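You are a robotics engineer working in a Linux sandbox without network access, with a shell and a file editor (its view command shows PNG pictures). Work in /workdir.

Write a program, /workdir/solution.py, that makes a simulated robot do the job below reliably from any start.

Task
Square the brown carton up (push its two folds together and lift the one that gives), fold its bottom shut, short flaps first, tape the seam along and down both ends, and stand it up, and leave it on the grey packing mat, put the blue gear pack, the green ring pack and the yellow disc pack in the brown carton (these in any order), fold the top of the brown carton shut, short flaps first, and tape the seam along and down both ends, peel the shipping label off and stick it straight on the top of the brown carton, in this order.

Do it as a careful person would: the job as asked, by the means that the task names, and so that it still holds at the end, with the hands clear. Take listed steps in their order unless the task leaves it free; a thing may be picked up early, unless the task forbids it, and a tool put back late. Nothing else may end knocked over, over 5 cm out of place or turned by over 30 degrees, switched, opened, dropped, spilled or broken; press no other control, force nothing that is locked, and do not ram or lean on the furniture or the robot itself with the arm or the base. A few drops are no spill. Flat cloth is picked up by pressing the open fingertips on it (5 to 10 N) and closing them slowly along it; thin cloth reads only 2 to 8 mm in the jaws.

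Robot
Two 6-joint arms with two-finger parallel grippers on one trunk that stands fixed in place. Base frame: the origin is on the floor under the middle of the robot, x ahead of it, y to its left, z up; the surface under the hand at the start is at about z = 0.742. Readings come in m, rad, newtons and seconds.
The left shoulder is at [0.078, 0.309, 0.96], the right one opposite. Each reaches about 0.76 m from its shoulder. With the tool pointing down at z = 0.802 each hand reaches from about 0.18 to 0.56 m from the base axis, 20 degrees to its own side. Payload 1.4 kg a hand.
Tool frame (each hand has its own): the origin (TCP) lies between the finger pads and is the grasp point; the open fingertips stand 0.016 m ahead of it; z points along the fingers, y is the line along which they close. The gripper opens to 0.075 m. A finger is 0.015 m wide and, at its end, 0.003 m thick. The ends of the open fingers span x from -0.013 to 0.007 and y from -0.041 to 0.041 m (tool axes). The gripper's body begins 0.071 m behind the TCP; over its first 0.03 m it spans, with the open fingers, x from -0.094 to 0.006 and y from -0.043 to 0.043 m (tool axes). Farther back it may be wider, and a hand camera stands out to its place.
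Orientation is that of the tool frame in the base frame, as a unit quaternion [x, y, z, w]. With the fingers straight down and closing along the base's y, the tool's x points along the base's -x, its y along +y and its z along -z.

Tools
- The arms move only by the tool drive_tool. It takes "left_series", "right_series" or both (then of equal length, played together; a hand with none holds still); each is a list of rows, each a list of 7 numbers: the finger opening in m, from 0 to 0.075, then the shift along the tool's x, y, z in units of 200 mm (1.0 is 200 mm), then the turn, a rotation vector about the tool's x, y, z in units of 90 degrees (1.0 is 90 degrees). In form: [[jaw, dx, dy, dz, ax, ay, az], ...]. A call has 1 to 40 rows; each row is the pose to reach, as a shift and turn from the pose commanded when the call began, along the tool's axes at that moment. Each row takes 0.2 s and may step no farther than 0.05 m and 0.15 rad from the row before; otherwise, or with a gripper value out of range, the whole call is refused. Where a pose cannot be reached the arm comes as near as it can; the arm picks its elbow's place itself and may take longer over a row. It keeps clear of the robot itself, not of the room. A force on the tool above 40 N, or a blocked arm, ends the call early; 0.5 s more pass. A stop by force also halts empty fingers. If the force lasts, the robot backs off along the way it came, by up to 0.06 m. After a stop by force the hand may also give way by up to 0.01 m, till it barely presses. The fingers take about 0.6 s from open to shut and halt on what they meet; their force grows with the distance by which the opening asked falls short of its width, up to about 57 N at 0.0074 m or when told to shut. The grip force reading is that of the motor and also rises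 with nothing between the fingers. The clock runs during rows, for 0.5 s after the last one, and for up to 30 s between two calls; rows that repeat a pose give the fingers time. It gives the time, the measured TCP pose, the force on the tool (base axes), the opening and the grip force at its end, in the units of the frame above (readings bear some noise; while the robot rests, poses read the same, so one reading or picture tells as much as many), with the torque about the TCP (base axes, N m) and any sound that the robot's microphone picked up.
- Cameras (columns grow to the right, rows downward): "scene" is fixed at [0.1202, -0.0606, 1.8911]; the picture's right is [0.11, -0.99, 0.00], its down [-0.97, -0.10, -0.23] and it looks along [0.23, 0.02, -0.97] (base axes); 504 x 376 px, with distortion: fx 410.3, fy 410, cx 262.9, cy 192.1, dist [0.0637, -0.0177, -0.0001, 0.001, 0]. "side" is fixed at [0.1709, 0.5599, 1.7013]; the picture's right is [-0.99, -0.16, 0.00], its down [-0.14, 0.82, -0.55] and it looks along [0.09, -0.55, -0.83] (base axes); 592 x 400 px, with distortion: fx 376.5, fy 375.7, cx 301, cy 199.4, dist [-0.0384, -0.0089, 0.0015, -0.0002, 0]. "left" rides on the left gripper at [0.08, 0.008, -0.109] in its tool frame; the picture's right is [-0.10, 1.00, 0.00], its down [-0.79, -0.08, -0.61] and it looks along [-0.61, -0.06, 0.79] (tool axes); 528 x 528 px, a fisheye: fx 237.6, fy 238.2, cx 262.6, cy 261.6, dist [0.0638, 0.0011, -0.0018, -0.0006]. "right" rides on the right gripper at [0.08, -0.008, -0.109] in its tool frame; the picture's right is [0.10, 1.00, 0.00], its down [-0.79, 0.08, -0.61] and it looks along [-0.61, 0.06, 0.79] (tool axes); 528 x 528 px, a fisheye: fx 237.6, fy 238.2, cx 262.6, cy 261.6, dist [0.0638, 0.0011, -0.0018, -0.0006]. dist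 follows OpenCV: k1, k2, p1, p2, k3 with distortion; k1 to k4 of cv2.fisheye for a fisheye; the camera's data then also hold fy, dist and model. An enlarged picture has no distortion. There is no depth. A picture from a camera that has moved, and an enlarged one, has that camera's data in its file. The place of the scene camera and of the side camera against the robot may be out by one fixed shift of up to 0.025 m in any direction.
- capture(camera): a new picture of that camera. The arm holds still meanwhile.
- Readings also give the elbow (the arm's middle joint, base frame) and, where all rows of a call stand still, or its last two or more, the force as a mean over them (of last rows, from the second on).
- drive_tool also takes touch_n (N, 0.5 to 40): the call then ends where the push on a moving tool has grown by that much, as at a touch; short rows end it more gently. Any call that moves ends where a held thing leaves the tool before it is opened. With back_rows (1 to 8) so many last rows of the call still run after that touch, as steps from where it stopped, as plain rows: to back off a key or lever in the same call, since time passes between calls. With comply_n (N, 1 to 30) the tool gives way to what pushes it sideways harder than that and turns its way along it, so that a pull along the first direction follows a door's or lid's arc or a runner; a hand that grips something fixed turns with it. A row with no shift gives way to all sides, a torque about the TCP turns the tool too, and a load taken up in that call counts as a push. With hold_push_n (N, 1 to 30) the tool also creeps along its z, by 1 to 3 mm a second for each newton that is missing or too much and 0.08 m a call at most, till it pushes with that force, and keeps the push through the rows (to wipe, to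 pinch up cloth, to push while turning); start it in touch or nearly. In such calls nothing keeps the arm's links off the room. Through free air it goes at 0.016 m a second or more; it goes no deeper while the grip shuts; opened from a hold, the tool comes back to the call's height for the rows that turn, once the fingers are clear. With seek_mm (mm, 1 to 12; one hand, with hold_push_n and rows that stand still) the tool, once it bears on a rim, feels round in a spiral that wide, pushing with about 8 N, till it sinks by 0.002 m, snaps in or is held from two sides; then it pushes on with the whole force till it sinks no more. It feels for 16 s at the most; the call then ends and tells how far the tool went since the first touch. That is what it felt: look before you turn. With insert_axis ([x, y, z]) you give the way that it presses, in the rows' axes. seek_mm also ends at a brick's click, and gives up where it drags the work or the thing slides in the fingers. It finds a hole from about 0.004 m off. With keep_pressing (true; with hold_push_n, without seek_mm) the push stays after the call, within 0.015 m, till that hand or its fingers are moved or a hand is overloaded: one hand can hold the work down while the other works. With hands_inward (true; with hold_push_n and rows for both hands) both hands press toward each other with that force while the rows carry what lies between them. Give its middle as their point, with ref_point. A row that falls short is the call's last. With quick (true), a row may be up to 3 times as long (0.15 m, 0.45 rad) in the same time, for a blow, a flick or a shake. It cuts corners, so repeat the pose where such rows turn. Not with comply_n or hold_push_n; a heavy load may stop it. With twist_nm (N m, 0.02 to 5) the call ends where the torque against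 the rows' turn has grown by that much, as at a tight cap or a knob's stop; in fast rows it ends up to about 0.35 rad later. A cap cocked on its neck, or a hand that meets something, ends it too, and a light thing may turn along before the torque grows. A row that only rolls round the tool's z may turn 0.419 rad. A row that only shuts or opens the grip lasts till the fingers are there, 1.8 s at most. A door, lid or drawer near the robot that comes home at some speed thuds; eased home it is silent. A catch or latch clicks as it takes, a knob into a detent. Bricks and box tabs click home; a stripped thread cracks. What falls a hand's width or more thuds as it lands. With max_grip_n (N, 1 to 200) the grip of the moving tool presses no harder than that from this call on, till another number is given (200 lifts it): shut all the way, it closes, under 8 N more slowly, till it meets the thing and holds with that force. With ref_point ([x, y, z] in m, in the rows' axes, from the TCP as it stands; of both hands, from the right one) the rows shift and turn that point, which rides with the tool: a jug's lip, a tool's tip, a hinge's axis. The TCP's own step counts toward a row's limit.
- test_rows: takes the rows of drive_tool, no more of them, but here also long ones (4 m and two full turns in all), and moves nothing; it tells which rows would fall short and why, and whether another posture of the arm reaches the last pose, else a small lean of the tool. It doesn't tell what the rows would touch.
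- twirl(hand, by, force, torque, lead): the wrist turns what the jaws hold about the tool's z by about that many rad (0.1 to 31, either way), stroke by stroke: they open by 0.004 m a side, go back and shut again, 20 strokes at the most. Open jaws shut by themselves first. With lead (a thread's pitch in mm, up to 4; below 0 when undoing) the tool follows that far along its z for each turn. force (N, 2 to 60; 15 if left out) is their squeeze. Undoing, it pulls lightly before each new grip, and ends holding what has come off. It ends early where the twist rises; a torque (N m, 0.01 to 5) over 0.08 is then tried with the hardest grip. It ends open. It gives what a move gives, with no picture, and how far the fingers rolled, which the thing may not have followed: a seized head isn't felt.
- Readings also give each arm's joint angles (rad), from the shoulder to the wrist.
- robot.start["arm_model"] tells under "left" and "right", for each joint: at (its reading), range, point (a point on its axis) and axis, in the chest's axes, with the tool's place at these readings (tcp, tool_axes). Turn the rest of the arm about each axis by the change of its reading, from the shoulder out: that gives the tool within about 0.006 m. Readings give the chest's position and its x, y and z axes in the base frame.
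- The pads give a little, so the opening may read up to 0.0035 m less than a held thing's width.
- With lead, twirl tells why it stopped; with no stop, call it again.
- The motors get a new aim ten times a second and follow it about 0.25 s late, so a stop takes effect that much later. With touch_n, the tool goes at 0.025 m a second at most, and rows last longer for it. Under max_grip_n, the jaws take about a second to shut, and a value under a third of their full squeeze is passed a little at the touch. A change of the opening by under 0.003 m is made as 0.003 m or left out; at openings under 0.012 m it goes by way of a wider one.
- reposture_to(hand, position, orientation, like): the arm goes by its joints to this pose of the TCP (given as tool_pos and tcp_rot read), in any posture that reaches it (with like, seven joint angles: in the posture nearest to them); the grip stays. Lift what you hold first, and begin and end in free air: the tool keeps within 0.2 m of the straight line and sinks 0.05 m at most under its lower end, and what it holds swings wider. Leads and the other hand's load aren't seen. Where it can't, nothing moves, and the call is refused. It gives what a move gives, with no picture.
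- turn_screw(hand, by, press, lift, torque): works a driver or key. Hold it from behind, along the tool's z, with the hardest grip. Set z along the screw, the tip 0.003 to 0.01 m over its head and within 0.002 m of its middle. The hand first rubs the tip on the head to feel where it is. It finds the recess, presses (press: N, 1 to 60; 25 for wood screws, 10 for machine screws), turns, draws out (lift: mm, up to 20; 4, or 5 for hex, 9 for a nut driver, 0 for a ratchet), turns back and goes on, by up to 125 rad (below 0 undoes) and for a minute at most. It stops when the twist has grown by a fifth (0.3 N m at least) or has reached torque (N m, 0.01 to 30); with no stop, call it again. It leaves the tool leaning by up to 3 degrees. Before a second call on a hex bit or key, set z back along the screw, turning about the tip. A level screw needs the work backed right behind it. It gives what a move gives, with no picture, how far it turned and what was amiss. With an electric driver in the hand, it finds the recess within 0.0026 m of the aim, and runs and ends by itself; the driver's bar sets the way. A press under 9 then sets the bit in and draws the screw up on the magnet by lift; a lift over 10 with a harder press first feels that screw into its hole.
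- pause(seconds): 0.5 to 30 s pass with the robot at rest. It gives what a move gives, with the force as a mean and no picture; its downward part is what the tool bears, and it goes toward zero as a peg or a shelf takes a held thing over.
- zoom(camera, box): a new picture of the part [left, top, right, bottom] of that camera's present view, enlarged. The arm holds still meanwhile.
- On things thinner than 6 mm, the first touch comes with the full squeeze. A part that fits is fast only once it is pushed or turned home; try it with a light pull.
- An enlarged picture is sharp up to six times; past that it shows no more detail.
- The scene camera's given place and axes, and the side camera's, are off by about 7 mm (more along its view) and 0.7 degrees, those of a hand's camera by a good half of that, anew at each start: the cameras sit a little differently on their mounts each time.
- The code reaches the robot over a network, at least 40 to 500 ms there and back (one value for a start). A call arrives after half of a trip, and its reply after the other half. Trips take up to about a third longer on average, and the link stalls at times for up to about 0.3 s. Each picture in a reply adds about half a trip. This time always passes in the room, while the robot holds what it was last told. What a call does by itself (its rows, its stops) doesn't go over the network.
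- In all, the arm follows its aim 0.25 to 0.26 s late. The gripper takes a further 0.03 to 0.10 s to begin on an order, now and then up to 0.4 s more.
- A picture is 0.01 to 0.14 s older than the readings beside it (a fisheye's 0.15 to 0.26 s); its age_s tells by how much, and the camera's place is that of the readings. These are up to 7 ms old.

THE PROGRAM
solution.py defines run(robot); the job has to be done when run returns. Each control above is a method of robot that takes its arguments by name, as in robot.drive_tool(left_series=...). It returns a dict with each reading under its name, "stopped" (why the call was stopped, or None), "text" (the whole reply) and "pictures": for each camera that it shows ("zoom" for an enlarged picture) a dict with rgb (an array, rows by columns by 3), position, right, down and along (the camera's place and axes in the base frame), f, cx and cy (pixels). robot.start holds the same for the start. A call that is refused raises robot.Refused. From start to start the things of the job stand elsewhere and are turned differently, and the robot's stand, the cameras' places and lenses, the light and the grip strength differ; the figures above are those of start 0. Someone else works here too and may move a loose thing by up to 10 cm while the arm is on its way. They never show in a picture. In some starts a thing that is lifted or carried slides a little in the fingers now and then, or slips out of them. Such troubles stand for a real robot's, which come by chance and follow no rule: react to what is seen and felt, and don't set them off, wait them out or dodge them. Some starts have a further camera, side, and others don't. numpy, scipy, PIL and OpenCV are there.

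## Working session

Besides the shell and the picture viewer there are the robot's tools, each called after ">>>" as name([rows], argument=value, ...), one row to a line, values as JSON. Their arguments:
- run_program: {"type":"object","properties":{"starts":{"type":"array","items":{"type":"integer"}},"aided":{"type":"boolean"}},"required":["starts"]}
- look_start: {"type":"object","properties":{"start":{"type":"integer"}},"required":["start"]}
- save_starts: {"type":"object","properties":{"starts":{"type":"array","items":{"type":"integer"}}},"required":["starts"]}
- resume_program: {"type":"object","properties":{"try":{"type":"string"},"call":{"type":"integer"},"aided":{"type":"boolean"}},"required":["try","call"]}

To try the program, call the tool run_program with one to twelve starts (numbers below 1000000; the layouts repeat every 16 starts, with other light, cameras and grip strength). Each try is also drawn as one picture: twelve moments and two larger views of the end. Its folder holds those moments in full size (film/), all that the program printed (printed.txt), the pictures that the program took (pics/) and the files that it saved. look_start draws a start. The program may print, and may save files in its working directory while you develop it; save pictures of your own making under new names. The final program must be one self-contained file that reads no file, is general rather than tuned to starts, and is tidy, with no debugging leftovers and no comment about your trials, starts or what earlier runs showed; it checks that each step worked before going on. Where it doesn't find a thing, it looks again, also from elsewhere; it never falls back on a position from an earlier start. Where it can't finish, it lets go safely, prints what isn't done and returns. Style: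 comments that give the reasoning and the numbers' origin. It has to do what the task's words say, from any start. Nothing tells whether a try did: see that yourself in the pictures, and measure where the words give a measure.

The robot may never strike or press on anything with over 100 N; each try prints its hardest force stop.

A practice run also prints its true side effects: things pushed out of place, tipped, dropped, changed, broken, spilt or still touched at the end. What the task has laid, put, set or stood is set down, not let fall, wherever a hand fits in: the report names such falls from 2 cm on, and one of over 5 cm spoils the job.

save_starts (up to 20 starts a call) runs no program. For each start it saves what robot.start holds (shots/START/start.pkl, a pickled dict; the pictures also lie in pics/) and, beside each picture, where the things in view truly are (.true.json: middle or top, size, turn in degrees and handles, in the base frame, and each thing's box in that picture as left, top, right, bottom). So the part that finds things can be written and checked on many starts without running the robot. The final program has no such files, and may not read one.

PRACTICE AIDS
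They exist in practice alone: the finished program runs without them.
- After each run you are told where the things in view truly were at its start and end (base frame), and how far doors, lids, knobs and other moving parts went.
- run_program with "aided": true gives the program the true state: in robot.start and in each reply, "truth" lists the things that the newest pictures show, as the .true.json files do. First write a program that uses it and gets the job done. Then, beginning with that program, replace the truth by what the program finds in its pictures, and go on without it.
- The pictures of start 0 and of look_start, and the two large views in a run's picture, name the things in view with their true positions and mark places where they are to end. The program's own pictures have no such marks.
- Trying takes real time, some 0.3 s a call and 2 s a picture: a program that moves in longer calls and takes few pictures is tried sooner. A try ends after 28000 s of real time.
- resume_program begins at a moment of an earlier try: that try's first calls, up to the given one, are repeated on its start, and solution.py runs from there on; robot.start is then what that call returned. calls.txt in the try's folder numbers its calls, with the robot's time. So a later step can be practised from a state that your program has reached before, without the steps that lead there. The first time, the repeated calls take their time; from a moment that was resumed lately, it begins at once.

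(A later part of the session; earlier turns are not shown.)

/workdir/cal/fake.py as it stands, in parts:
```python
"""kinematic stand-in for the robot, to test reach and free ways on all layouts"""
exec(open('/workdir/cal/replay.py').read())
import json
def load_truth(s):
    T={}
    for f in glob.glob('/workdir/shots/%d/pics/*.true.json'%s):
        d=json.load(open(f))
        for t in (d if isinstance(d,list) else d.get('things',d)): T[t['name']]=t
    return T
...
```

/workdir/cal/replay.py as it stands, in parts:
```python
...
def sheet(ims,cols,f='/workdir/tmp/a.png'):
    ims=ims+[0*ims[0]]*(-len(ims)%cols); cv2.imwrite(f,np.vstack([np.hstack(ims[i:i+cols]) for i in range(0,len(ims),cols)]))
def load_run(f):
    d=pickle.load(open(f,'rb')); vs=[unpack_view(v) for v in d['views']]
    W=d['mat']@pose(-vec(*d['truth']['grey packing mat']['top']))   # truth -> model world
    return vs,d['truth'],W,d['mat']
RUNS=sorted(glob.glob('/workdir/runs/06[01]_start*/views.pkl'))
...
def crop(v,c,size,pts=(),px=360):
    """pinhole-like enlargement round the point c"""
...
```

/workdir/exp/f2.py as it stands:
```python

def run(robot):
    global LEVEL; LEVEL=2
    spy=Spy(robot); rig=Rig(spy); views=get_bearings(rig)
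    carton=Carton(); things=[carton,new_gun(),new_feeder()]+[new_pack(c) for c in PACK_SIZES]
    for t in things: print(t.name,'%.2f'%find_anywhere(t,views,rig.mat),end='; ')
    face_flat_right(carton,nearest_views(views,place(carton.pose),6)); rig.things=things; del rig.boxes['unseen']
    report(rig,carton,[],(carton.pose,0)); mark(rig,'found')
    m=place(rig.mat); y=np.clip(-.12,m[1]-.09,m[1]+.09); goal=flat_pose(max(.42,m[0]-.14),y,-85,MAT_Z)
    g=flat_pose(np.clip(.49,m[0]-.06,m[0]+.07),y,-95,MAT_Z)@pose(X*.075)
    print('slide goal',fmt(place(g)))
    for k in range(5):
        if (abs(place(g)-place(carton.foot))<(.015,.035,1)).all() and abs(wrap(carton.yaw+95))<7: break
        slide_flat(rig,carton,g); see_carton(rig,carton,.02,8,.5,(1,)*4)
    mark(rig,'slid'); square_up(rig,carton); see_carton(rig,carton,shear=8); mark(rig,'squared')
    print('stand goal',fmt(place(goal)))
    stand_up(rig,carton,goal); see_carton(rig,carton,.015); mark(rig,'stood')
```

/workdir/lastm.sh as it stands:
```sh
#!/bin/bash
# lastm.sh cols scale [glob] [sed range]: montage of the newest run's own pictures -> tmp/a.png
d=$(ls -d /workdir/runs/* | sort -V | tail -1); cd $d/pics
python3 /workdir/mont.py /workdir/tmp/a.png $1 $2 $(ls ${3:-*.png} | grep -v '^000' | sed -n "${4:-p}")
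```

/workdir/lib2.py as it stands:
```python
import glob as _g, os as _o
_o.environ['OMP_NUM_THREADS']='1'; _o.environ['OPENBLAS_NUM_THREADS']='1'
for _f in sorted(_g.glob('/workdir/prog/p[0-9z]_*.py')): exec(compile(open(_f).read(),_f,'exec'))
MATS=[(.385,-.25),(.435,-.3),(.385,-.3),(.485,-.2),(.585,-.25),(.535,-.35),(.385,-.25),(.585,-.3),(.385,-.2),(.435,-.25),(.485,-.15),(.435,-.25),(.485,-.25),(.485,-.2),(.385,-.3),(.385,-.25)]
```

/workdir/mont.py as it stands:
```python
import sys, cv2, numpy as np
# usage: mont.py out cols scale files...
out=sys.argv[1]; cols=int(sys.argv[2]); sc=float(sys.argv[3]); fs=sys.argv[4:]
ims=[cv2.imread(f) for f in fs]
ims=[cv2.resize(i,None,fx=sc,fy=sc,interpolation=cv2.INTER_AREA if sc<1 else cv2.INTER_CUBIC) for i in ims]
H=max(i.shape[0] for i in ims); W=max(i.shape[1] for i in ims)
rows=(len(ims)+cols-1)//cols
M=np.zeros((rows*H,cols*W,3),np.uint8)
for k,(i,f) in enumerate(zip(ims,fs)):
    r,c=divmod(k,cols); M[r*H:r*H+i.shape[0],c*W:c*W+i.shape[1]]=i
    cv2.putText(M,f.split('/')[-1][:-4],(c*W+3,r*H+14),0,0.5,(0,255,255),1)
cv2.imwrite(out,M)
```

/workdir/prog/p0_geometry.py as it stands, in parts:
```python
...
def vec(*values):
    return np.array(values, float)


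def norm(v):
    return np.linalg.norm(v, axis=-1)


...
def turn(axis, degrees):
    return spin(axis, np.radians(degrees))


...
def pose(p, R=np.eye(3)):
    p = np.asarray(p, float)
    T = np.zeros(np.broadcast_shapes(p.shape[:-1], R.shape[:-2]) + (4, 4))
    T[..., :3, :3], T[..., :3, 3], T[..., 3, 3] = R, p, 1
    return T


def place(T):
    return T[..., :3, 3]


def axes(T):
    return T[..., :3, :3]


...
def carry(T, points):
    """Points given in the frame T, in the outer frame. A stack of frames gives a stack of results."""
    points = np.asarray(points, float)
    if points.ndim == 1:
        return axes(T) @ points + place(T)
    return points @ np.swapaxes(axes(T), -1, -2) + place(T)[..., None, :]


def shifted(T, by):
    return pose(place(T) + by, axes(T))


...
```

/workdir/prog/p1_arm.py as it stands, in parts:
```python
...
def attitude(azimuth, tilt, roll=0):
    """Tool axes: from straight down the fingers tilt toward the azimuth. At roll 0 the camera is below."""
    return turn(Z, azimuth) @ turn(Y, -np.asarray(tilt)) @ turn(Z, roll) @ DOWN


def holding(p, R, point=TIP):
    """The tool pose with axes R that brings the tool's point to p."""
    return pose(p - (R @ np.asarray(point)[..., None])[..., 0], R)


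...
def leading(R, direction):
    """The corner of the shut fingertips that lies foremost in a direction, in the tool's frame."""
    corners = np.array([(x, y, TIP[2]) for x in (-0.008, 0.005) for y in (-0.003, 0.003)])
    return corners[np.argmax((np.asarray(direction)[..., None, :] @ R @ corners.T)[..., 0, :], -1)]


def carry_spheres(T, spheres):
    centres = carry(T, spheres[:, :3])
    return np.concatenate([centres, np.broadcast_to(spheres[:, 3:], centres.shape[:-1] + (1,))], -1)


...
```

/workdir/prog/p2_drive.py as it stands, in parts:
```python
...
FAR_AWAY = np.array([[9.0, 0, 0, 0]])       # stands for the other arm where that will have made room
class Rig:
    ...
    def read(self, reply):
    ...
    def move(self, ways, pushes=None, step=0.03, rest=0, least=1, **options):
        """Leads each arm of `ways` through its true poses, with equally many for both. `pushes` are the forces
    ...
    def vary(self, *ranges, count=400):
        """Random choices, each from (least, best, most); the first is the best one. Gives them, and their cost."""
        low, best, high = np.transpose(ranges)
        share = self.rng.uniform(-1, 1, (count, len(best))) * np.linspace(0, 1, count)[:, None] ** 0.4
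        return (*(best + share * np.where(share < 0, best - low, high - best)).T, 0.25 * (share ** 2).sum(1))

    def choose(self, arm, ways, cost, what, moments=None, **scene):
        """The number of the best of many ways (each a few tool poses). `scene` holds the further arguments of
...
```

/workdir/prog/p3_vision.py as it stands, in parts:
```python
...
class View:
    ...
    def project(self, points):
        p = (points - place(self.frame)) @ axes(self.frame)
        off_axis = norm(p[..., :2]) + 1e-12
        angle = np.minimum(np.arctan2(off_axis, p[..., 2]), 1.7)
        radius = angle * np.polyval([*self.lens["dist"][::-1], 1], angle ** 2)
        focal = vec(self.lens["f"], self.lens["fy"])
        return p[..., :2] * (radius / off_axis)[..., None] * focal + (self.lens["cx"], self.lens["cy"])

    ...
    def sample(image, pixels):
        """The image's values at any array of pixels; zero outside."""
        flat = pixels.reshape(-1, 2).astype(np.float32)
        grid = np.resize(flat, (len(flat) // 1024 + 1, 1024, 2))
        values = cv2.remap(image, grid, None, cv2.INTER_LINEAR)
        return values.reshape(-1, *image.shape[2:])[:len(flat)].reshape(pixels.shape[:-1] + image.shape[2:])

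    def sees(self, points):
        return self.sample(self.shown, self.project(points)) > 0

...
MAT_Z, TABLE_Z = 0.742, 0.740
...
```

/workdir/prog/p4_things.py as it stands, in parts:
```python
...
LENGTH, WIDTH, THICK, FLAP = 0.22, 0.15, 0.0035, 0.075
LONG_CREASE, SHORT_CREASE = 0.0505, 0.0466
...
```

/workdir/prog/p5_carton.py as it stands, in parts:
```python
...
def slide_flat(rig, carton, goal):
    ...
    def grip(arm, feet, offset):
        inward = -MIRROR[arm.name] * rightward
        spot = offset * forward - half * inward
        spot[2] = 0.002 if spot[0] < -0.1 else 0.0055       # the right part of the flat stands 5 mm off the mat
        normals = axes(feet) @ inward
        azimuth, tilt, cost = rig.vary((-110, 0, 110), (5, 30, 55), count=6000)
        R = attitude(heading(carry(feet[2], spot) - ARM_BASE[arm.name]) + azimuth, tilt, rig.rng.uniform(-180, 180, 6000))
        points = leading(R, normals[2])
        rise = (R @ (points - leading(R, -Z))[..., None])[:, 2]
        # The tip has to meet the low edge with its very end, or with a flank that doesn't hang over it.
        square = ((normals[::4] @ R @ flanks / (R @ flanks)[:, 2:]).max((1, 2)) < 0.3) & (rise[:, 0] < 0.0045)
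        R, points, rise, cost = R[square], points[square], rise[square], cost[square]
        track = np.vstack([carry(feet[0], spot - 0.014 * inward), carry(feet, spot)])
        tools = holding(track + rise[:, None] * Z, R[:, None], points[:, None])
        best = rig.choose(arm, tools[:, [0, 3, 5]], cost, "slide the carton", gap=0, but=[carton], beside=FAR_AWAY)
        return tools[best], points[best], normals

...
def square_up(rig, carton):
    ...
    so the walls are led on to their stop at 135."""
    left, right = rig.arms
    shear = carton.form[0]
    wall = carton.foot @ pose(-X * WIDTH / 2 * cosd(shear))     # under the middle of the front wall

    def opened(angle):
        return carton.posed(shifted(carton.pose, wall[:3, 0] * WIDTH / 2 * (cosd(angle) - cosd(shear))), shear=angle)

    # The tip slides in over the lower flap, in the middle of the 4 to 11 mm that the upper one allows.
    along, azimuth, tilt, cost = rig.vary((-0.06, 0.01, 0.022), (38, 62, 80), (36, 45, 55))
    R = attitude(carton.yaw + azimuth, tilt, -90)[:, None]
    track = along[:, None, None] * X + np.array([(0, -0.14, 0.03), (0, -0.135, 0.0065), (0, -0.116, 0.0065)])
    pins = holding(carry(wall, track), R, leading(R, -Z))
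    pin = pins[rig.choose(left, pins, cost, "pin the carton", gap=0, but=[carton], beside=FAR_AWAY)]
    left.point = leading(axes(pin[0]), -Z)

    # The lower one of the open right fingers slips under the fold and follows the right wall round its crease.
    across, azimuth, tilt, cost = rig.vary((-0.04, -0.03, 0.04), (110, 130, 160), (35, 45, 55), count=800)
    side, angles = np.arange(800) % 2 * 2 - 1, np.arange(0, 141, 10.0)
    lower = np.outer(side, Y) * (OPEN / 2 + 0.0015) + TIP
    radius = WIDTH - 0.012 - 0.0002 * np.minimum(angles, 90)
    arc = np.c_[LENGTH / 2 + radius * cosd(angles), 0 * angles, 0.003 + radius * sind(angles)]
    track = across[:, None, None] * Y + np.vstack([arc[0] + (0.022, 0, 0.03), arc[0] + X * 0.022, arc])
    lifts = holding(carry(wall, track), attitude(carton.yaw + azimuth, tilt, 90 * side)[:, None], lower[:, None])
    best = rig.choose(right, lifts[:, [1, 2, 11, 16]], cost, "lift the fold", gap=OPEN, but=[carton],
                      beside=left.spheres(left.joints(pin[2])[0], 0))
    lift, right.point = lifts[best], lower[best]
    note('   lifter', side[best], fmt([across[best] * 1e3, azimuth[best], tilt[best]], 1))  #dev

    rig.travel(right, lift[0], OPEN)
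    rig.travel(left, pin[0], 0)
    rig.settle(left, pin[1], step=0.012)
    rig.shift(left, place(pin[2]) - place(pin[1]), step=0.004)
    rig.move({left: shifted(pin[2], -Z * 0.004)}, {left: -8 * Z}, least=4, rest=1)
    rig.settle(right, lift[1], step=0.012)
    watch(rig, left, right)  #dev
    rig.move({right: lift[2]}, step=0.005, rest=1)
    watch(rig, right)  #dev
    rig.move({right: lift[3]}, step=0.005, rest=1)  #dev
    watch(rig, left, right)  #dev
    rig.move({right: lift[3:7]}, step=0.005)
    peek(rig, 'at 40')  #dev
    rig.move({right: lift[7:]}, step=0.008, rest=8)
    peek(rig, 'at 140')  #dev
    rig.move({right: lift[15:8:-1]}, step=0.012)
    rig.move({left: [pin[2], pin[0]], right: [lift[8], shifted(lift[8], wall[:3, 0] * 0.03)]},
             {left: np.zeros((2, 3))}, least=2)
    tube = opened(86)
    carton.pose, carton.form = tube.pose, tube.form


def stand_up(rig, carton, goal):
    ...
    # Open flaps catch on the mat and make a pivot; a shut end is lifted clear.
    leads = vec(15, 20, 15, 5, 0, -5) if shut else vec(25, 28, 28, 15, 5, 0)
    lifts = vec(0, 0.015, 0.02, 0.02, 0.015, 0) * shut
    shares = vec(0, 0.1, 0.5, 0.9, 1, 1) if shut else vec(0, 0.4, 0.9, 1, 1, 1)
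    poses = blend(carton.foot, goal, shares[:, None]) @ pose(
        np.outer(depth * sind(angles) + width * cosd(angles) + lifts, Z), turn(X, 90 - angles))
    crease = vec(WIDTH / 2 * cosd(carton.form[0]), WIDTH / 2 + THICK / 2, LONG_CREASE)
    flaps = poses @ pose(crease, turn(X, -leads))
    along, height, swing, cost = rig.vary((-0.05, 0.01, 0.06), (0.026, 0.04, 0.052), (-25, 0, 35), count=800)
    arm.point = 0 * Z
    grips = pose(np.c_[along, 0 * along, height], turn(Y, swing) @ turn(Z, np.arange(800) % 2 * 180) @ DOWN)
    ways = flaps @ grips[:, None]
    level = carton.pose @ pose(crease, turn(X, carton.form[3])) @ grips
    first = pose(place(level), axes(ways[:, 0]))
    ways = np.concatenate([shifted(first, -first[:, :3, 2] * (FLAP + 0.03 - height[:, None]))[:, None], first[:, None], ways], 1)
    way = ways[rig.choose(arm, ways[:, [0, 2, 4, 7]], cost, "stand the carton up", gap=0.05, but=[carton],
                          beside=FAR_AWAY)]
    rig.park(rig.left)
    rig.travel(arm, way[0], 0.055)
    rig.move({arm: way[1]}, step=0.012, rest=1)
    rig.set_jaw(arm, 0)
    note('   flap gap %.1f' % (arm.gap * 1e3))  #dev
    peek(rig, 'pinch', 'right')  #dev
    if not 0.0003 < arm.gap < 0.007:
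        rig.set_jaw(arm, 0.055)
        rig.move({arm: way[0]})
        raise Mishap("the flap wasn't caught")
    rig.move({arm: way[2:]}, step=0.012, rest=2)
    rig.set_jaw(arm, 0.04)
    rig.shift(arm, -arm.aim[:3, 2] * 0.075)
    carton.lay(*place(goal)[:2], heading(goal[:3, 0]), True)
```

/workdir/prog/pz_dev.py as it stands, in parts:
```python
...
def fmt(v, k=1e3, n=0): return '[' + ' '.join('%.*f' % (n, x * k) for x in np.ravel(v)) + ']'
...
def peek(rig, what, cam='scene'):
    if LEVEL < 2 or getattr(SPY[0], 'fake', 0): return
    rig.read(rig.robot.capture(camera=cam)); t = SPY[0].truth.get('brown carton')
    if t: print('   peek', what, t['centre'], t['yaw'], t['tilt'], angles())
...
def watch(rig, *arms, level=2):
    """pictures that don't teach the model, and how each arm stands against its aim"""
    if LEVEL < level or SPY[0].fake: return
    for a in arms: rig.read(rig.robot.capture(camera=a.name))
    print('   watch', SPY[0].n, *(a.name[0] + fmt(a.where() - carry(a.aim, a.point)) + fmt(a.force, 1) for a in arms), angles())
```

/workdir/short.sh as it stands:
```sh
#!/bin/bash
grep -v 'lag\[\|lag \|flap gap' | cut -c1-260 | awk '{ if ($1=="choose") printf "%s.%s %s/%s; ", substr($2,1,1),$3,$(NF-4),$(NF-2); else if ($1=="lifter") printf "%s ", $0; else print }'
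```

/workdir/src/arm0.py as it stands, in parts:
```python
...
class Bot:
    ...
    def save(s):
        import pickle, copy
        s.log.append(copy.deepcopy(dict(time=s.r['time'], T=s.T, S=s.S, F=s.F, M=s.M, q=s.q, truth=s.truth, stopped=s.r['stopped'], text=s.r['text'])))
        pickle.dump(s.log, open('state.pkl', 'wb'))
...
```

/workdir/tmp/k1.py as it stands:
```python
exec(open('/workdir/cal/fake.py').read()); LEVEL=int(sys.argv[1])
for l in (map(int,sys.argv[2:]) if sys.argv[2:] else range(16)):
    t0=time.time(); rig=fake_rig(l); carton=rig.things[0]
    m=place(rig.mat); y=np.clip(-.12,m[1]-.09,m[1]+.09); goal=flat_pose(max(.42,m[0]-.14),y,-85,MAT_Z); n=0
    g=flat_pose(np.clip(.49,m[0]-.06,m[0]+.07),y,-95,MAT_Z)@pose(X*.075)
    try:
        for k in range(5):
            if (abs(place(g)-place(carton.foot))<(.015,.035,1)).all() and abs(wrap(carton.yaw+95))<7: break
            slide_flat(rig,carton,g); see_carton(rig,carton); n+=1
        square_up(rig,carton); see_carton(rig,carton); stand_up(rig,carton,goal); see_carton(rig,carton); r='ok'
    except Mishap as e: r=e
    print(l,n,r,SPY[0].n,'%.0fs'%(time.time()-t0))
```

>>> resume_program(try="064_start22", call=66, aided=true)

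```text
start 22: the program ran to its end; ended at 175 s after 25 calls; force stops 0; side effects: none; picture: runs/065_start22/film.png
truly, at the start (base frame, m): grey packing mat top [0.385, -0.25, 0.742], turned -90.0 degrees; blue gear pack middle [0.365, 0.194, 0.754], turned -23.0 degrees; brown carton inside top [0.38, -0.178, 0.82], turned -172.0 degrees; green ring pack middle [0.233, 0.035, 0.755], turned -68.0 degrees; yellow disc pack middle [0.452, 0.069, 0.754], turned 3.0 degrees; shipping label middle [0.55, 0.064, 0.815], turned -101.0 degrees; brown carton left wall middle [0.42, -0.217, 0.75], turned to 2.0 degrees (shut 90.0, open 0.0); brown carton left bottom flap middle [0.409, -0.133, 0.75], turned to 0.0 degrees (shut 90.0, open 0.0); brown carton left top flap middle [0.432, -0.302, 0.75], turned to 0.0 degrees (shut 90.0, open 0.0); brown carton front bottom flap middle [0.374, -0.134, 0.744], turned to 0.0 degrees (shut 90.0, open 0.0); brown carton front top flap middle [0.397, -0.31, 0.744], turned to 0.0 degrees (shut 90.0, open 0.0); brown carton back wall middle [0.237, -0.242, 0.753], turned to 178.0 degrees (shut 90.0, open 0.0); brown carton back bottom flap middle [0.225, -0.154, 0.753], turned to 0.0 degrees (shut 90.0, open 0.0); brown carton back top flap middle [0.249, -0.33, 0.753], turned to 0.0 degrees (shut 90.0, open 0.0); brown carton right bottom flap middle [0.191, -0.163, 0.746], turned to -0.0 degrees (shut 90.0, open 0.0); leaflet middle [0.707, -0.406, 0.873], turned -94.0 degrees
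truly, at the end (base frame, m): brown carton middle [0.476, -0.16, 0.744], turned -100.0 degrees; grey packing mat top [0.385, -0.25, 0.742], turned -90.0 degrees; blue gear pack middle [0.365, 0.194, 0.754], turned -23.0 degrees; brown carton inside top [0.433, -0.153, 0.821], turned -100.0 degrees; green ring pack middle [0.233, 0.035, 0.755], turned -68.0 degrees; yellow disc pack middle [0.452, 0.069, 0.754], turned 3.0 degrees; shipping label middle [0.55, 0.064, 0.815], turned -101.0 degrees; brown carton front bottom flap middle [0.389, -0.145, 0.744], turned to -0.1 degrees (shut 90.0, open 0.0); brown carton left bottom flap middle [0.399, -0.111, 0.75], turned to 0.5 degrees (shut 90.0, open 0.0); brown carton back wall middle [0.451, -0.308, 0.753], turned to 178.0 degrees (shut 90.0, open 0.0); brown carton back top flap middle [0.539, -0.323, 0.753], turned to 0.4 degrees (shut 90.0, open 0.0); brown carton back bottom flap middle [0.364, -0.293, 0.753], turned to -0.4 degrees (shut 90.0, open 0.0); brown carton left wall middle [0.482, -0.126, 0.75], turned to 2.0 degrees (shut 90.0, open 0.0); brown carton front top flap middle [0.564, -0.175, 0.744], turned to 0.1 degrees (shut 90.0, open 0.0); brown carton left top flap middle [0.566, -0.14, 0.75], turned to 0.2 degrees (shut 90.0, open 0.0); leaflet middle [0.719, -0.403, 0.873], turned -97.0 degrees
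truly, parts that move: brown carton left wall turns from 90 (shut) to 0 (open) degrees: 2 at the start, 2 to 2 on the way, 2 at the end; brown carton left bottom flap turns from 90 (shut) to 0 (open) degrees: 0 at the start, 0 to 0.7 on the way, 0.5 at the end; brown carton left top flap turns from 90 (shut) to 0 (open) degrees: 0 at the start, 0 to 0.2 on the way, 0.2 at the end; brown carton front bottom flap turns from 90 (shut) to 0 (open) degrees: 0 at the start, -0.2 to 0 on the way, -0.1 at the end; brown carton front top flap turns from 90 (shut) to 0 (open) degrees: 0 at the start, 0 to 0.2 on the way, 0.1 at the end; brown carton back wall turns from 90 (shut) to 0 (open) degrees: 178 at the start, 178 to 178 on the way, 178 at the end; brown carton back bottom flap turns from 90 (shut) to 0 (open) degrees: 0 at the start, -0.4 to 0.3 on the way, -0.4 at the end; brown carton back top flap turns from 90 (shut) to 0 (open) degrees: 0 at the start, 0 to 0.4 on the way, 0.4 at the end
   choose left pin the carton free 1.00 cost 0.07 of 180
   choose right lift the fold free 1.00 cost 0.29 of 411
   lifter -1 [27 149 48]
   watch 80 l[-0 -2 9][-4 3 13] r[10 13 31][-5 3 9] bbf=-0 fbf=-0 lbf=1 rbf=-0 btf=0 ftf=0 ltf=0 rtf=0 bw=178 lw=2 rw=2
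   watch 82 r[5 -2 9][2 -4 -0] bbf=-0 fbf=-0 lbf=0 rbf=0 btf=0 ftf=0 ltf=0 rtf=0 bw=178 lw=2 rw=2
   watch 85 l[-7 1 -2][-2 2 11] r[-5 2 -4][2 -2 -2] bbf=-0 fbf=-0 lbf=0 rbf=0 btf=0 ftf=0 ltf=0 rtf=0 bw=178 lw=2 rw=2
   peek at 40 [0.476, -0.16, 0.744] -100.0 0 bbf=-0 fbf=-0 lbf=0 rbf=0 btf=0 ftf=0 ltf=0 rtf=0 bw=178 lw=2 rw=2
   peek at 140 [0.476, -0.16, 0.744] -100.0 0 bbf=-0 fbf=-0 lbf=0 rbf=0 btf=0 ftf=0 ltf=0 rtf=0 bw=178 lw=2 rw=2
```

```bash
cd /workdir && ls runs/065_start22/pics | grep png; ./lastm.sh 3 0.8
```

```text
084_right.png
100_left.png
101_right.png
103_right.png
106_left.png
107_right.png
109_scene.png
111_scene.png
```

View /workdir/tmp/a.png

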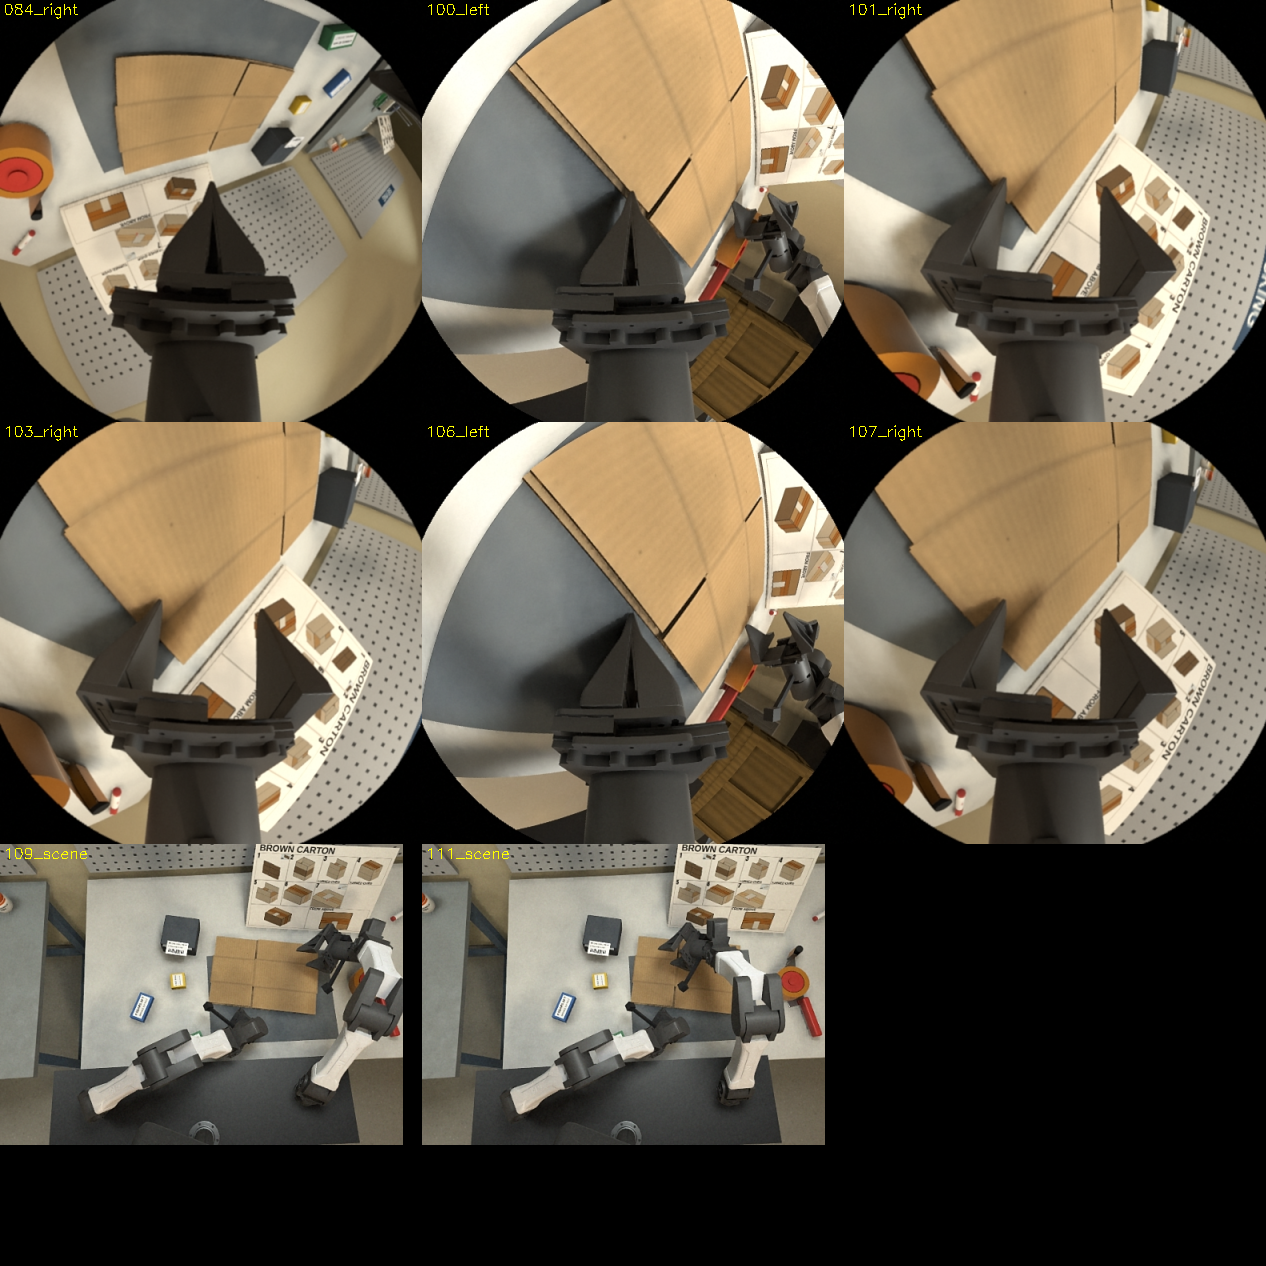

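```bash
cd /workdir && python3 - <<'EOF'
from PIL import Image
d='runs/065_start22/pics/'
ims=[Image.open(d+f).crop(b).resize((480,480),Image.LANCZOS) for f,b in (('101_right.png',(130,160,290,320)),('103_right.png',(130,160,290,320)),('100_left.png',(190,170,350,330)))]
o=Image.new('RGB',(1440,480))
for i,m in enumerate(ims): o.paste(m,(480*i,0))
o.save('tmp/a.png')
EOF
grep -n "" runs/065_start22/calls.txt | sed -n 66,82p | tr '\n' ' '; sed -n 1,60p exp/e17.py
```

```text
66:66 131.0 s capture 67:67 133.8 s drive_tool 68:68 140.4 s drive_tool 69:69 141.8 s drive_tool 70:70 142.9 s drive_tool 71:71 143.9 s drive_tool 72:72 144.9 s drive_tool 73:73 146.5 s drive_tool 74:74 148.2 s drive_tool 75:75 149.6 s drive_tool 76:76 150.6 s drive_tool 77:77 151.6 s drive_tool 78:78 152.6 s drive_tool 79:79 152.7 s capture 80:80 152.8 s capture 81:81 155.5 s drive_tool 82:82 155.6 s capture 
def run(robot):
    b = Bot(robot); C, yaw = flat_frame(b.truth); P = lambda a, bb, z=0: app(C, V(a, bb, z)); A, B = C[:3, 0], C[:3, 1]
    def see(): b.cap('scene'); b.angles(); print('   ',b.truth['brown carton left top flap']['centre'],b.truth['brown carton inside']['yaw']); return b.truth['brown carton left wall']['now']
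    RL = ori(yaw+90-28,45,-90); aL = V(0.006,-0.003,0.016)
    RR = ori(yaw+90+40,45,-90); aR = V(0.0,-0.039,0.016)
    b.go(left=put(P(0.015,-0.14,0.1),RL,aL), right=put(P(0.285,-0.03,0.08),RR,aR), jl=0, jr=0.075, quiet=True)
    zl = floor(b,'left',P(0.015,-0.145),RL,aL)-0.742
    b.go(left=put(P(0.015,-0.145,zl+0.025),RL,aL), quiet=True)
    servo(b,'left',put(P(0.015,-0.142,zl+0.0045),RL,aL),aL,axes=(2,),tol=0.001)
    b.go(left=shifted(b.des['left'],B*0.03),step=0.004)
    b.cap('left'); b.zoom_at('left',app(b.T['left'],aL),0.06)
    b.go(left=shifted(b.des['left'],V(0,0,-0.006)),fl=V(0,0,-8),n=4,hold=1)
    b.cap('left'); b.zoom_at('left',app(b.T['left'],aL),0.06)
    b.cap('scene'); C, yaw = flat_frame(b.truth); A, B = C[:3, 0], C[:3, 1]
    zr = floor(b,'right',P(0.285,-0.03),RR,aR)-0.742
    b.go(right=put(P(0.285,-0.03,zr+0.003),RR,aR), quiet=True)
    b.go(right=put(P(0.248,-0.03,zr+0.003),RR,aR),step=0.004)
    for aa in ((10,20),(30,40),(50,60),(70,80),(90,)):
        b.go(right=[put(P(0.11,-0.03,0)+rot(B,-a)@A*(0.138-a*0.0002)+Z*zr,RR,aR) for a in aa],step=0.005)
        if see()<5: break
        b.cap('left')
```

View /workdir/tmp/a.png

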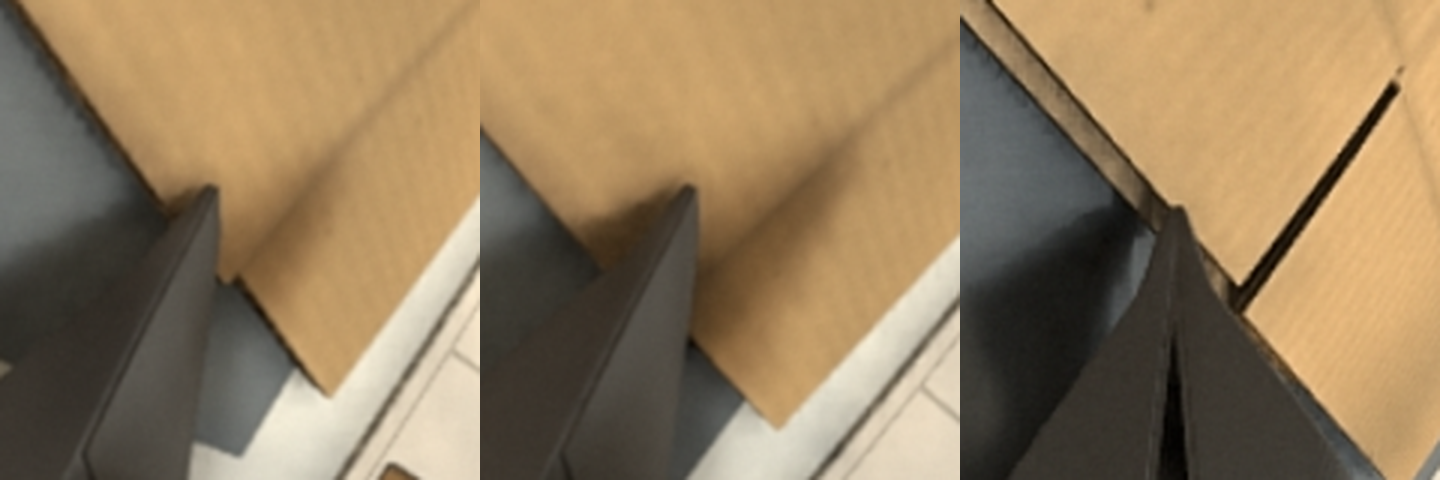

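```bash
cd /workdir && cat > tmp/t1.py <<'EOF'
exec(open('/workdir/cal/fake.py').read())
for l in range(16):
    T=load_truth(l); m=vec(*MATS[l])
    t=T.get('leaflet'); o='%d %s '%(l,m)
    if t:
        d=turn(Z,t['yaw']); c=vec(*t['centre'])[:2]-m; o+='leaf %s %d size %s'%(fmt(c),t['yaw'],t['size'])
        f=c-d[:2,1]*t['size'][1]/2; o+=' foot '+fmt(f-d[:2,0]*t['size'][0]/2)+fmt(f+d[:2,0]*t['size'][0]/2)
    o+=' | '+' '.join(fmt(vec(*T[n]['centre'])[:2]-m) for n in ('blue gear pack','green ring pack','yellow disc pack','shipping label'))
    print(o)
EOF
python3 tmp/t1.py
```

```text
0 [ 0.385 -0.25 ]  | [-37 297] [-162 348] [37 326] [120 378]
1 [ 0.435 -0.3  ]  | [-21 478] [-177 304] [-13 377] [96 310]
2 [ 0.385 -0.3  ]  | [57 237] [44 531] [21 357] [167 294]
3 [ 0.485 -0.2  ]  | [13 285] [-157 278] [-99 490] [180 259]
4 [ 0.585 -0.25 ]  | [-133 480] [-109 251] [-101 339] [101 323]
5 [ 0.535 -0.35 ]  | [41 291] [-161 320] [-21 456] [96 310]
6 [ 0.385 -0.25 ]  | [-20 444] [-152 285] [67 319] [165 314]
7 [ 0.585 -0.3  ]  | [-29 447] [-174 405] [-79 256] [162 315]
8 [ 0.385 -0.2  ]  | [6 385] [-103 274] [95 430] [96 310]
9 [ 0.435 -0.25 ]  | [-47 476] [32 420] [111 425] [96 310]
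10 [ 0.485 -0.15 ]  | [-3 296] [-141 298] [-52 392] [170 234]
11 [ 0.435 -0.25 ]  | [28 276] [-140 377] [7 410] [96 310]
12 [ 0.485 -0.25 ]  | [57 326] [-122 284] [-47 441] [172 243]
13 [ 0.485 -0.2  ]  | [-171 251] [-140 346] [20 308] [92 344]
14 [ 0.385 -0.3  ]  | [41 398] [-144 257] [-70 392] [142 273]
15 [ 0.385 -0.25 ]  | [36 276] [108 456] [-108 380] [200 228]
```

```bash
cd /workdir && cat > tmp/t2.py <<'EOF'
exec(open('/workdir/cal/replay.py').read())
# top-down rectification of the table behind the mat from stored calibrated views
ims=[]
for f in RUNS:
    vs,T,W,mat=load_run(f)
    g=np.mgrid[.34:.1:-.001,.3:-.45:-.001]; P=carry(mat,np.stack([g[0],g[1],0*g[0]-.002],-1).reshape(-1,3)).reshape(g.shape[1:]+(3,))
    best=max(vs,key=lambda v:v.sees(P[::10,::10]).mean()-.5*norm(place(v.frame)-P[120,400]))
    o=best.sample(np.ascontiguousarray(best.lens['rgb'][...,::-1]),best.project(P)).copy()
    for x in (.18,.2,.22): o[int((.34-x)*1000),::3]=(0,0,255)
    for y in (.2,.1,0,-.1,-.2,-.3): o[::3,int((.3-y)*1000)]=(255,0,0)
    cv2.putText(o,f.split('/')[-2],(5,20),0,.6,(0,255,255),1); ims.append(o[40:])
sheet(ims,2)
EOF
python3 tmp/t2.py
```

```text
(no output)
```

View /workdir/tmp/a.png

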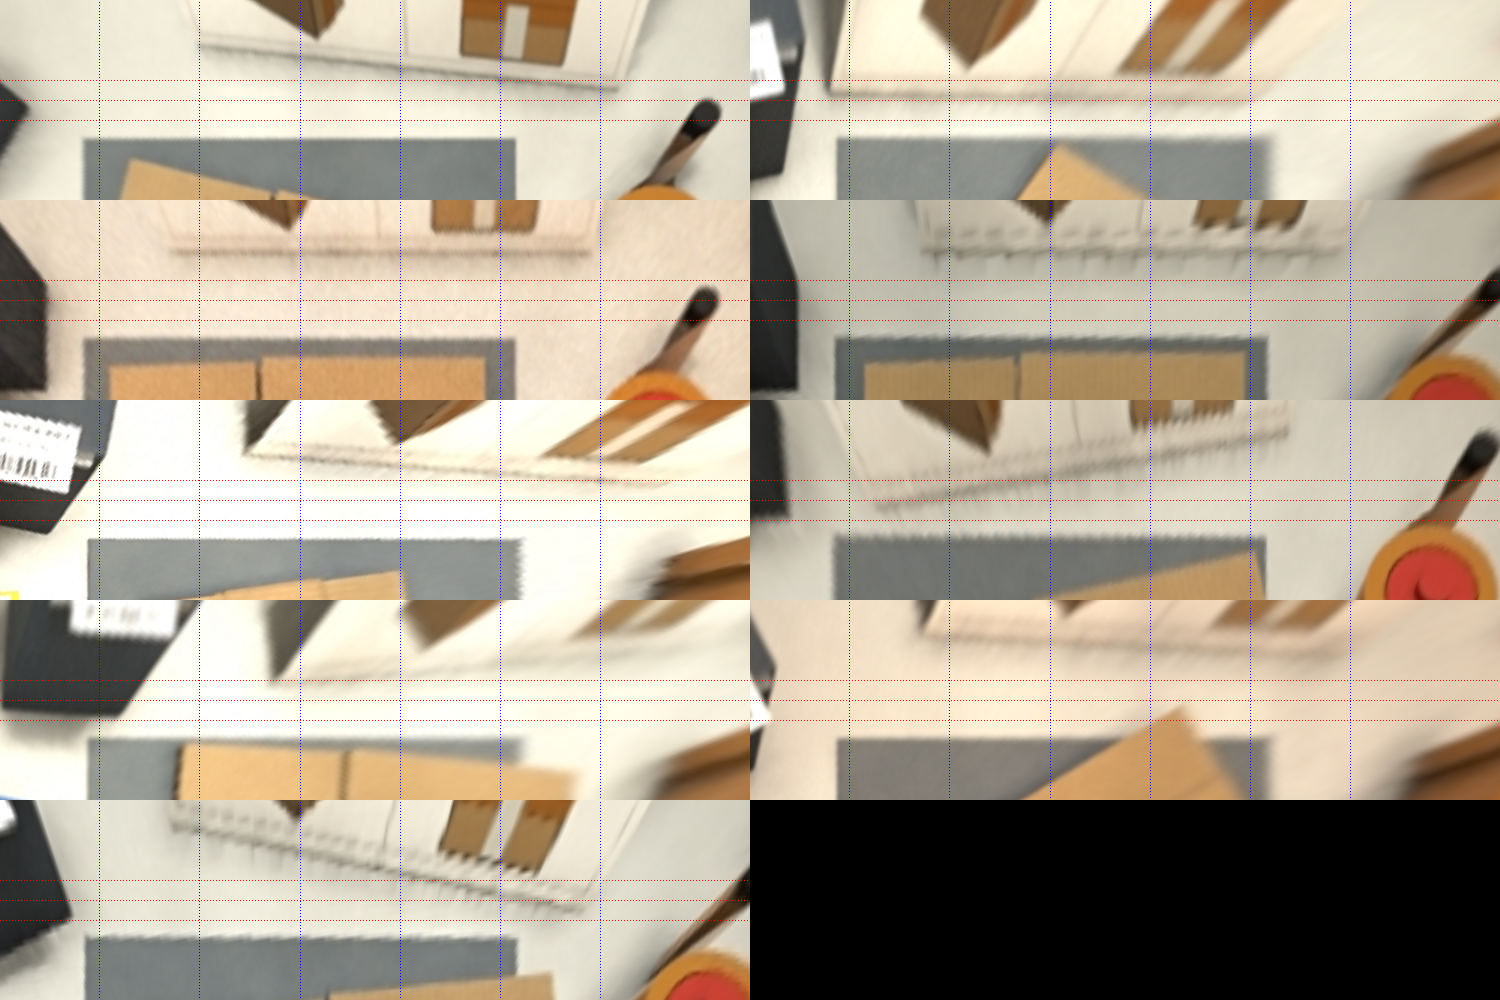

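```bash
cd /workdir && python3 - <<'EOF'
s=open('prog/p5_carton.py').read()
old=s[s.index("    # The tip slides in over the lower flap"):s.index("    # The lower one of the open right fingers")]
new='''    # The tip slides in just over the lower flap, till it has pushed the edge of the upper one on by 3 mm.
    along, azimuth, tilt, cost = rig.vary((-0.03, 0.015, 0.022), (45, 65, 85), (42, 50, 56))
    R = attitude(carton.yaw + azimuth, tilt, -90)
    points, ledge = leading(R, wall[:3, 1]), -SHORT_CREASE - FLAP
    spots = np.c_[along, 0 * along + ledge, 0.0045 + rise_of(R, points)]
    track = spots[:, None] + [(0, -0.018, 0.025), (0, -0.014, 0), (0, 0.003, 0)]
    pins = holding(carry(wall, track), R[:, None], points[:, None])
    best = rig.choose(left, pins, cost, "pin the carton", gap=0, but=[carton], beside=FAR_AWAY)
    pin, left.point = pins[best], points[best]

'''
s=s.replace(old,new)
s=s.replace("np.vstack([arc[0] + (0.022, 0, 0.03), arc[0] + X * 0.022, arc])","np.vstack([arc[0] + (0.04, 0, 0.025), arc[0] + X * 0.035, arc])")
s=s.replace("rig.move({left: shifted(pin[2], -Z * 0.004)}, {left: -8 * Z}, least=4, rest=1)","rig.move({left: shifted(pin[2], -Z * 0.002)}, {left: 2 * wall[:3, 1] - 8 * Z}, least=4, rest=1)")
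s=s.replace("""        rise = (R @ (points - leading(R, -Z))[..., None])[:, 2]
""","""        rise = rise_of(R, points)
""").replace("(rise[:, 0] < 0.0045)","(rise < 0.0045)").replace("holding(track + rise[:, None] * Z,","holding(track + rise[:, None, None] * Z,")
s=s.replace("""    watch(rig, left, right)  #dev
    rig.move({right: lift[2]}, step=0.005, rest=1)
    watch(rig, right)  #dev
    rig.move({right: lift[3]}, step=0.005, rest=1)  #dev
    watch(rig, left, right)  #dev
    rig.move({right: lift[3:7]}, step=0.005)
""","""    watch(rig, left, right)  #dev
    rig.move({right: lift[2:7]}, step=0.005)
""").replace("    peek(rig, 'at 40')  #dev\n","").replace("    peek(rig, 'at 140')  #dev\n","").replace("    peek(rig, 'pinch', 'right')  #dev\n","    watch(rig, arm)  #dev\n")
s=s.replace("(-25, 0, 35), count=800","(-25, 0, 60), count=800")
open('prog/p5_carton.py','w').write(s)
s=open('prog/p1_arm.py').read()
s=s.replace('''def carry_spheres(''','''def rise_of(R, points):
    """How far points of the tool lie above the lowest corner of its shut fingertips."""
    return (R @ (points - leading(R, -Z))[..., None])[..., 2, 0]


def carry_spheres(''')
open('prog/p1_arm.py','w').write(s)
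for f in ('tmp/k1.py','exp/f2.py'):
    s=open(f).read().replace("m[0]+.07)","m[0]+.045)").replace("y,-95,MAT_Z","y,-90,MAT_Z").replace("carton.yaw+95","carton.yaw+90")
    open(f,'w').write(s)
EOF
python3 tmp/k1.py 2 2>&1 | grep -v slide | ./short.sh
```

```text
   why pin the carton -0.8(room 0.96 crossbar#59 -15 arm 999) -0.9(room 0.95 crossbar#69 -18 arm 999) -0.1(room 0.92 crossbar#69 -1 arm 999)
0 1 the left hand has no room to pin the carton 11 1s
l.pin 0.91/0.29; r.lift 0.50/0.32;    lifter -1 [30 145 39] r.stand 1.00/0.32; 1 1 ok 32 9s
   why pin the carton -0.0(room -0.01 crossbar#69 -14 arm 999) -0.1(room -0.01 crossbar#69 -32 arm 999) -0.1(room -0.02 crossbar#70 -18 arm 999)
2 1 the left hand has no room to pin the carton 11 1s
l.pin 1.00/0.15; r.lift 0.62/0.33;    lifter -1 [-37 112 43] r.stand 1.00/0.16; 3 1 ok 32 5s
l.pin 1.00/0.00; r.lift 1.00/0.00;    lifter -1 [-30 130 45] r.stand 1.00/0.32; 4 1 the right hand finds no free way 32 31s
l.pin 0.99/0.18; r.lift 1.00/0.00;    lifter -1 [-30 130 45] r.stand 0.57/0.19; 5 1 ok 33 2s
   why pin the carton -0.6(room 0.98 crossbar#59 -12 arm 999) -0.8(room 0.97 crossbar#69 -16 arm 999) -0.0(room 0.93 crossbar#70 -1 arm 999)
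6 2 the left hand has no room to pin the carton 20 2s
l.pin 1.00/0.00; r.lift 1.00/0.00;    lifter -1 [-30 130 45] r.stand 0.67/0.37; 7 1 ok 32 5s
   why pin the carton -0.8(room 0.94 crossbar#59 -15 arm 999) -0.9(room 0.93 crossbar#69 -18 arm 999) -0.1(room 0.89 crossbar#69 -1 arm 999)
8 1 the left hand has no room to pin the carton 11 1s
l.pin 0.91/0.29; r.lift 0.56/0.36;    lifter -1 [28 153 41] r.stand 1.00/0.21; 9 1 ok 32 4s
l.pin 1.00/0.01;    why lift the fold 0.0(room 0.01 gun4#21 9 arm 149) 0.5(room 0.10 gun4#1 40 arm 119) 1.0(room 0.40 table#8 172 arm 62) 0.5(room 0.56 table#8 129 arm 24)
10 0 the right hand has no room to lift the fold 0 1s
l.pin 0.91/0.29; r.lift 0.56/0.36;    lifter -1 [28 153 41] r.stand 1.00/0.21; 11 1 ok 32 4s
l.pin 1.00/0.15; r.lift 0.95/0.33;    lifter -1 [-37 112 43] r.stand 0.94/0.11; 12 1 ok 33 3s
l.pin 1.00/0.15; r.lift 0.62/0.33;    lifter -1 [-37 112 43] r.stand 1.00/0.16; 13 1 ok 32 5s
   why pin the carton -0.0(room -0.01 crossbar#68 -13 arm 999) -0.1(room -0.01 crossbar#69 -31 arm 999) -0.1(room -0.02 crossbar#70 -16 arm 999)
14 1 the left hand has no room to pin the carton 11 1s
   why pin the carton -0.8(room 0.96 crossbar#59 -15 arm 999) -0.9(room 0.95 crossbar#69 -18 arm 999) -0.1(room 0.92 crossbar#69 -1 arm 999)
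15 1 the left hand has no room to pin the carton 11 1s
```

```bash
cd /workdir && python3 - <<'EOF'
s=open('prog/p5_carton.py').read()
s=s.replace('''    along, azimuth, tilt, cost = rig.vary((-0.03, 0.015, 0.022), (45, 65, 85), (42, 50, 56))
    R = attitude(carton.yaw + azimuth, tilt, -90)
''','''    along, azimuth, tilt, roll, cost = rig.vary((-0.03, 0.015, 0.022), (45, 65, 85), (35, 50, 56), (-105, -90, -75))
    R = attitude(carton.yaw + azimuth, tilt, roll)
''')
s=s.replace('''    best = rig.choose(left, pins, cost, "pin the carton", gap=0, but=[carton], beside=FAR_AWAY)
''','''    swept = carry(wall, (-0.1, 0.003, 0.08)), vec(0.2, SHORT_CREASE + FLAP, 0.07)    # by the rising flaps
    best = rig.choose(left, pins, cost, "pin the carton", [{}, {}, {"touched": [(pose(swept[0], axes(wall)), swept[1])]}],
                      gap=0, but=[carton], beside=FAR_AWAY)
''')
open('prog/p5_carton.py','w').write(s)
for f in ('tmp/k1.py','exp/f2.py'):
    s=open(f).read().replace("m[0]+.045)","m[0]+.05)").replace("y,-90,MAT_Z","y,-96,MAT_Z").replace("carton.yaw+90","carton.yaw+96").replace("m[1]-.09,m[1]+.09","m[1]+.06,m[1]+.09")
    open(f,'w').write(s)
EOF
python3 tmp/k1.py 2 2>&1 | grep -v slide | ./short.sh
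```

```text
l.pin 0.65/0.63; r.lift 0.57/0.25;    lifter -1 [-34 113 42] r.stand 1.00/0.48; 0 1 the right hand finds no free way 24 28s
l.pin 1.00/0.11; r.lift 1.00/0.35;    lifter -1 [-38 113 47] r.stand 0.83/0.33; 1 1 the right hand finds no free way 24 26s
2 0 the left hand can't reach a pose 1 1s
l.pin 1.00/0.08; r.lift 1.00/0.01;    lifter -1 [-27 127 45] r.stand 1.00/0.22; 3 1 the right hand finds no free way 24 29s
l.pin 1.00/0.00; r.lift 1.00/0.00;    lifter -1 [-30 130 45] r.stand 1.00/0.26; 4 1 ok 32 17s
l.pin 1.00/0.09; r.lift 1.00/0.00;    lifter -1 [-30 130 45] r.stand 0.65/0.27; 5 1 ok 32 2s
l.pin 0.23/0.49; r.lift 0.84/0.40;    lifter -1 [-36 111 39] r.stand 0.43/0.21; 6 2 ok 41 2s
l.pin 1.00/0.00; r.lift 1.00/0.00;    lifter -1 [-30 130 45] r.stand 0.65/0.39; 7 1 ok 32 3s
l.pin 0.65/0.63; r.lift 0.32/0.35;    lifter -1 [-38 113 47] r.stand 0.57/0.22; 8 1 ok 33 2s
l.pin 1.00/0.11; r.lift 1.00/0.35;    lifter -1 [-38 113 47] r.stand 1.00/0.22; 9 1 the right hand finds no free way 24 28s
l.pin 1.00/0.05; r.lift 1.00/0.05;    lifter -1 [-32 122 44] r.stand 0.96/0.20; 10 1 ok 32 2s
l.pin 1.00/0.11; r.lift 1.00/0.35;    lifter -1 [-38 113 47] r.stand 1.00/0.22; 11 1 the right hand finds no free way 24 28s
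l.pin 1.00/0.08; r.lift 1.00/0.00;    lifter -1 [-30 130 45] r.stand 1.00/0.22; 12 1 the right hand finds no free way 24 31s
l.pin 1.00/0.08; r.lift 1.00/0.01;    lifter -1 [-27 127 45] r.stand 1.00/0.22; 13 1 the right hand finds no free way 24 30s
l.pin 0.18/0.44; r.lift 0.60/0.22;    lifter -1 [-31 113 49] r.stand 0.61/0.23; 14 1 the right hand finds no free way 32 33s
l.pin 0.65/0.63; r.lift 0.57/0.25;    lifter -1 [-34 113 42] r.stand 1.00/0.48; 15 1 the right hand finds no free way 24 27s
```

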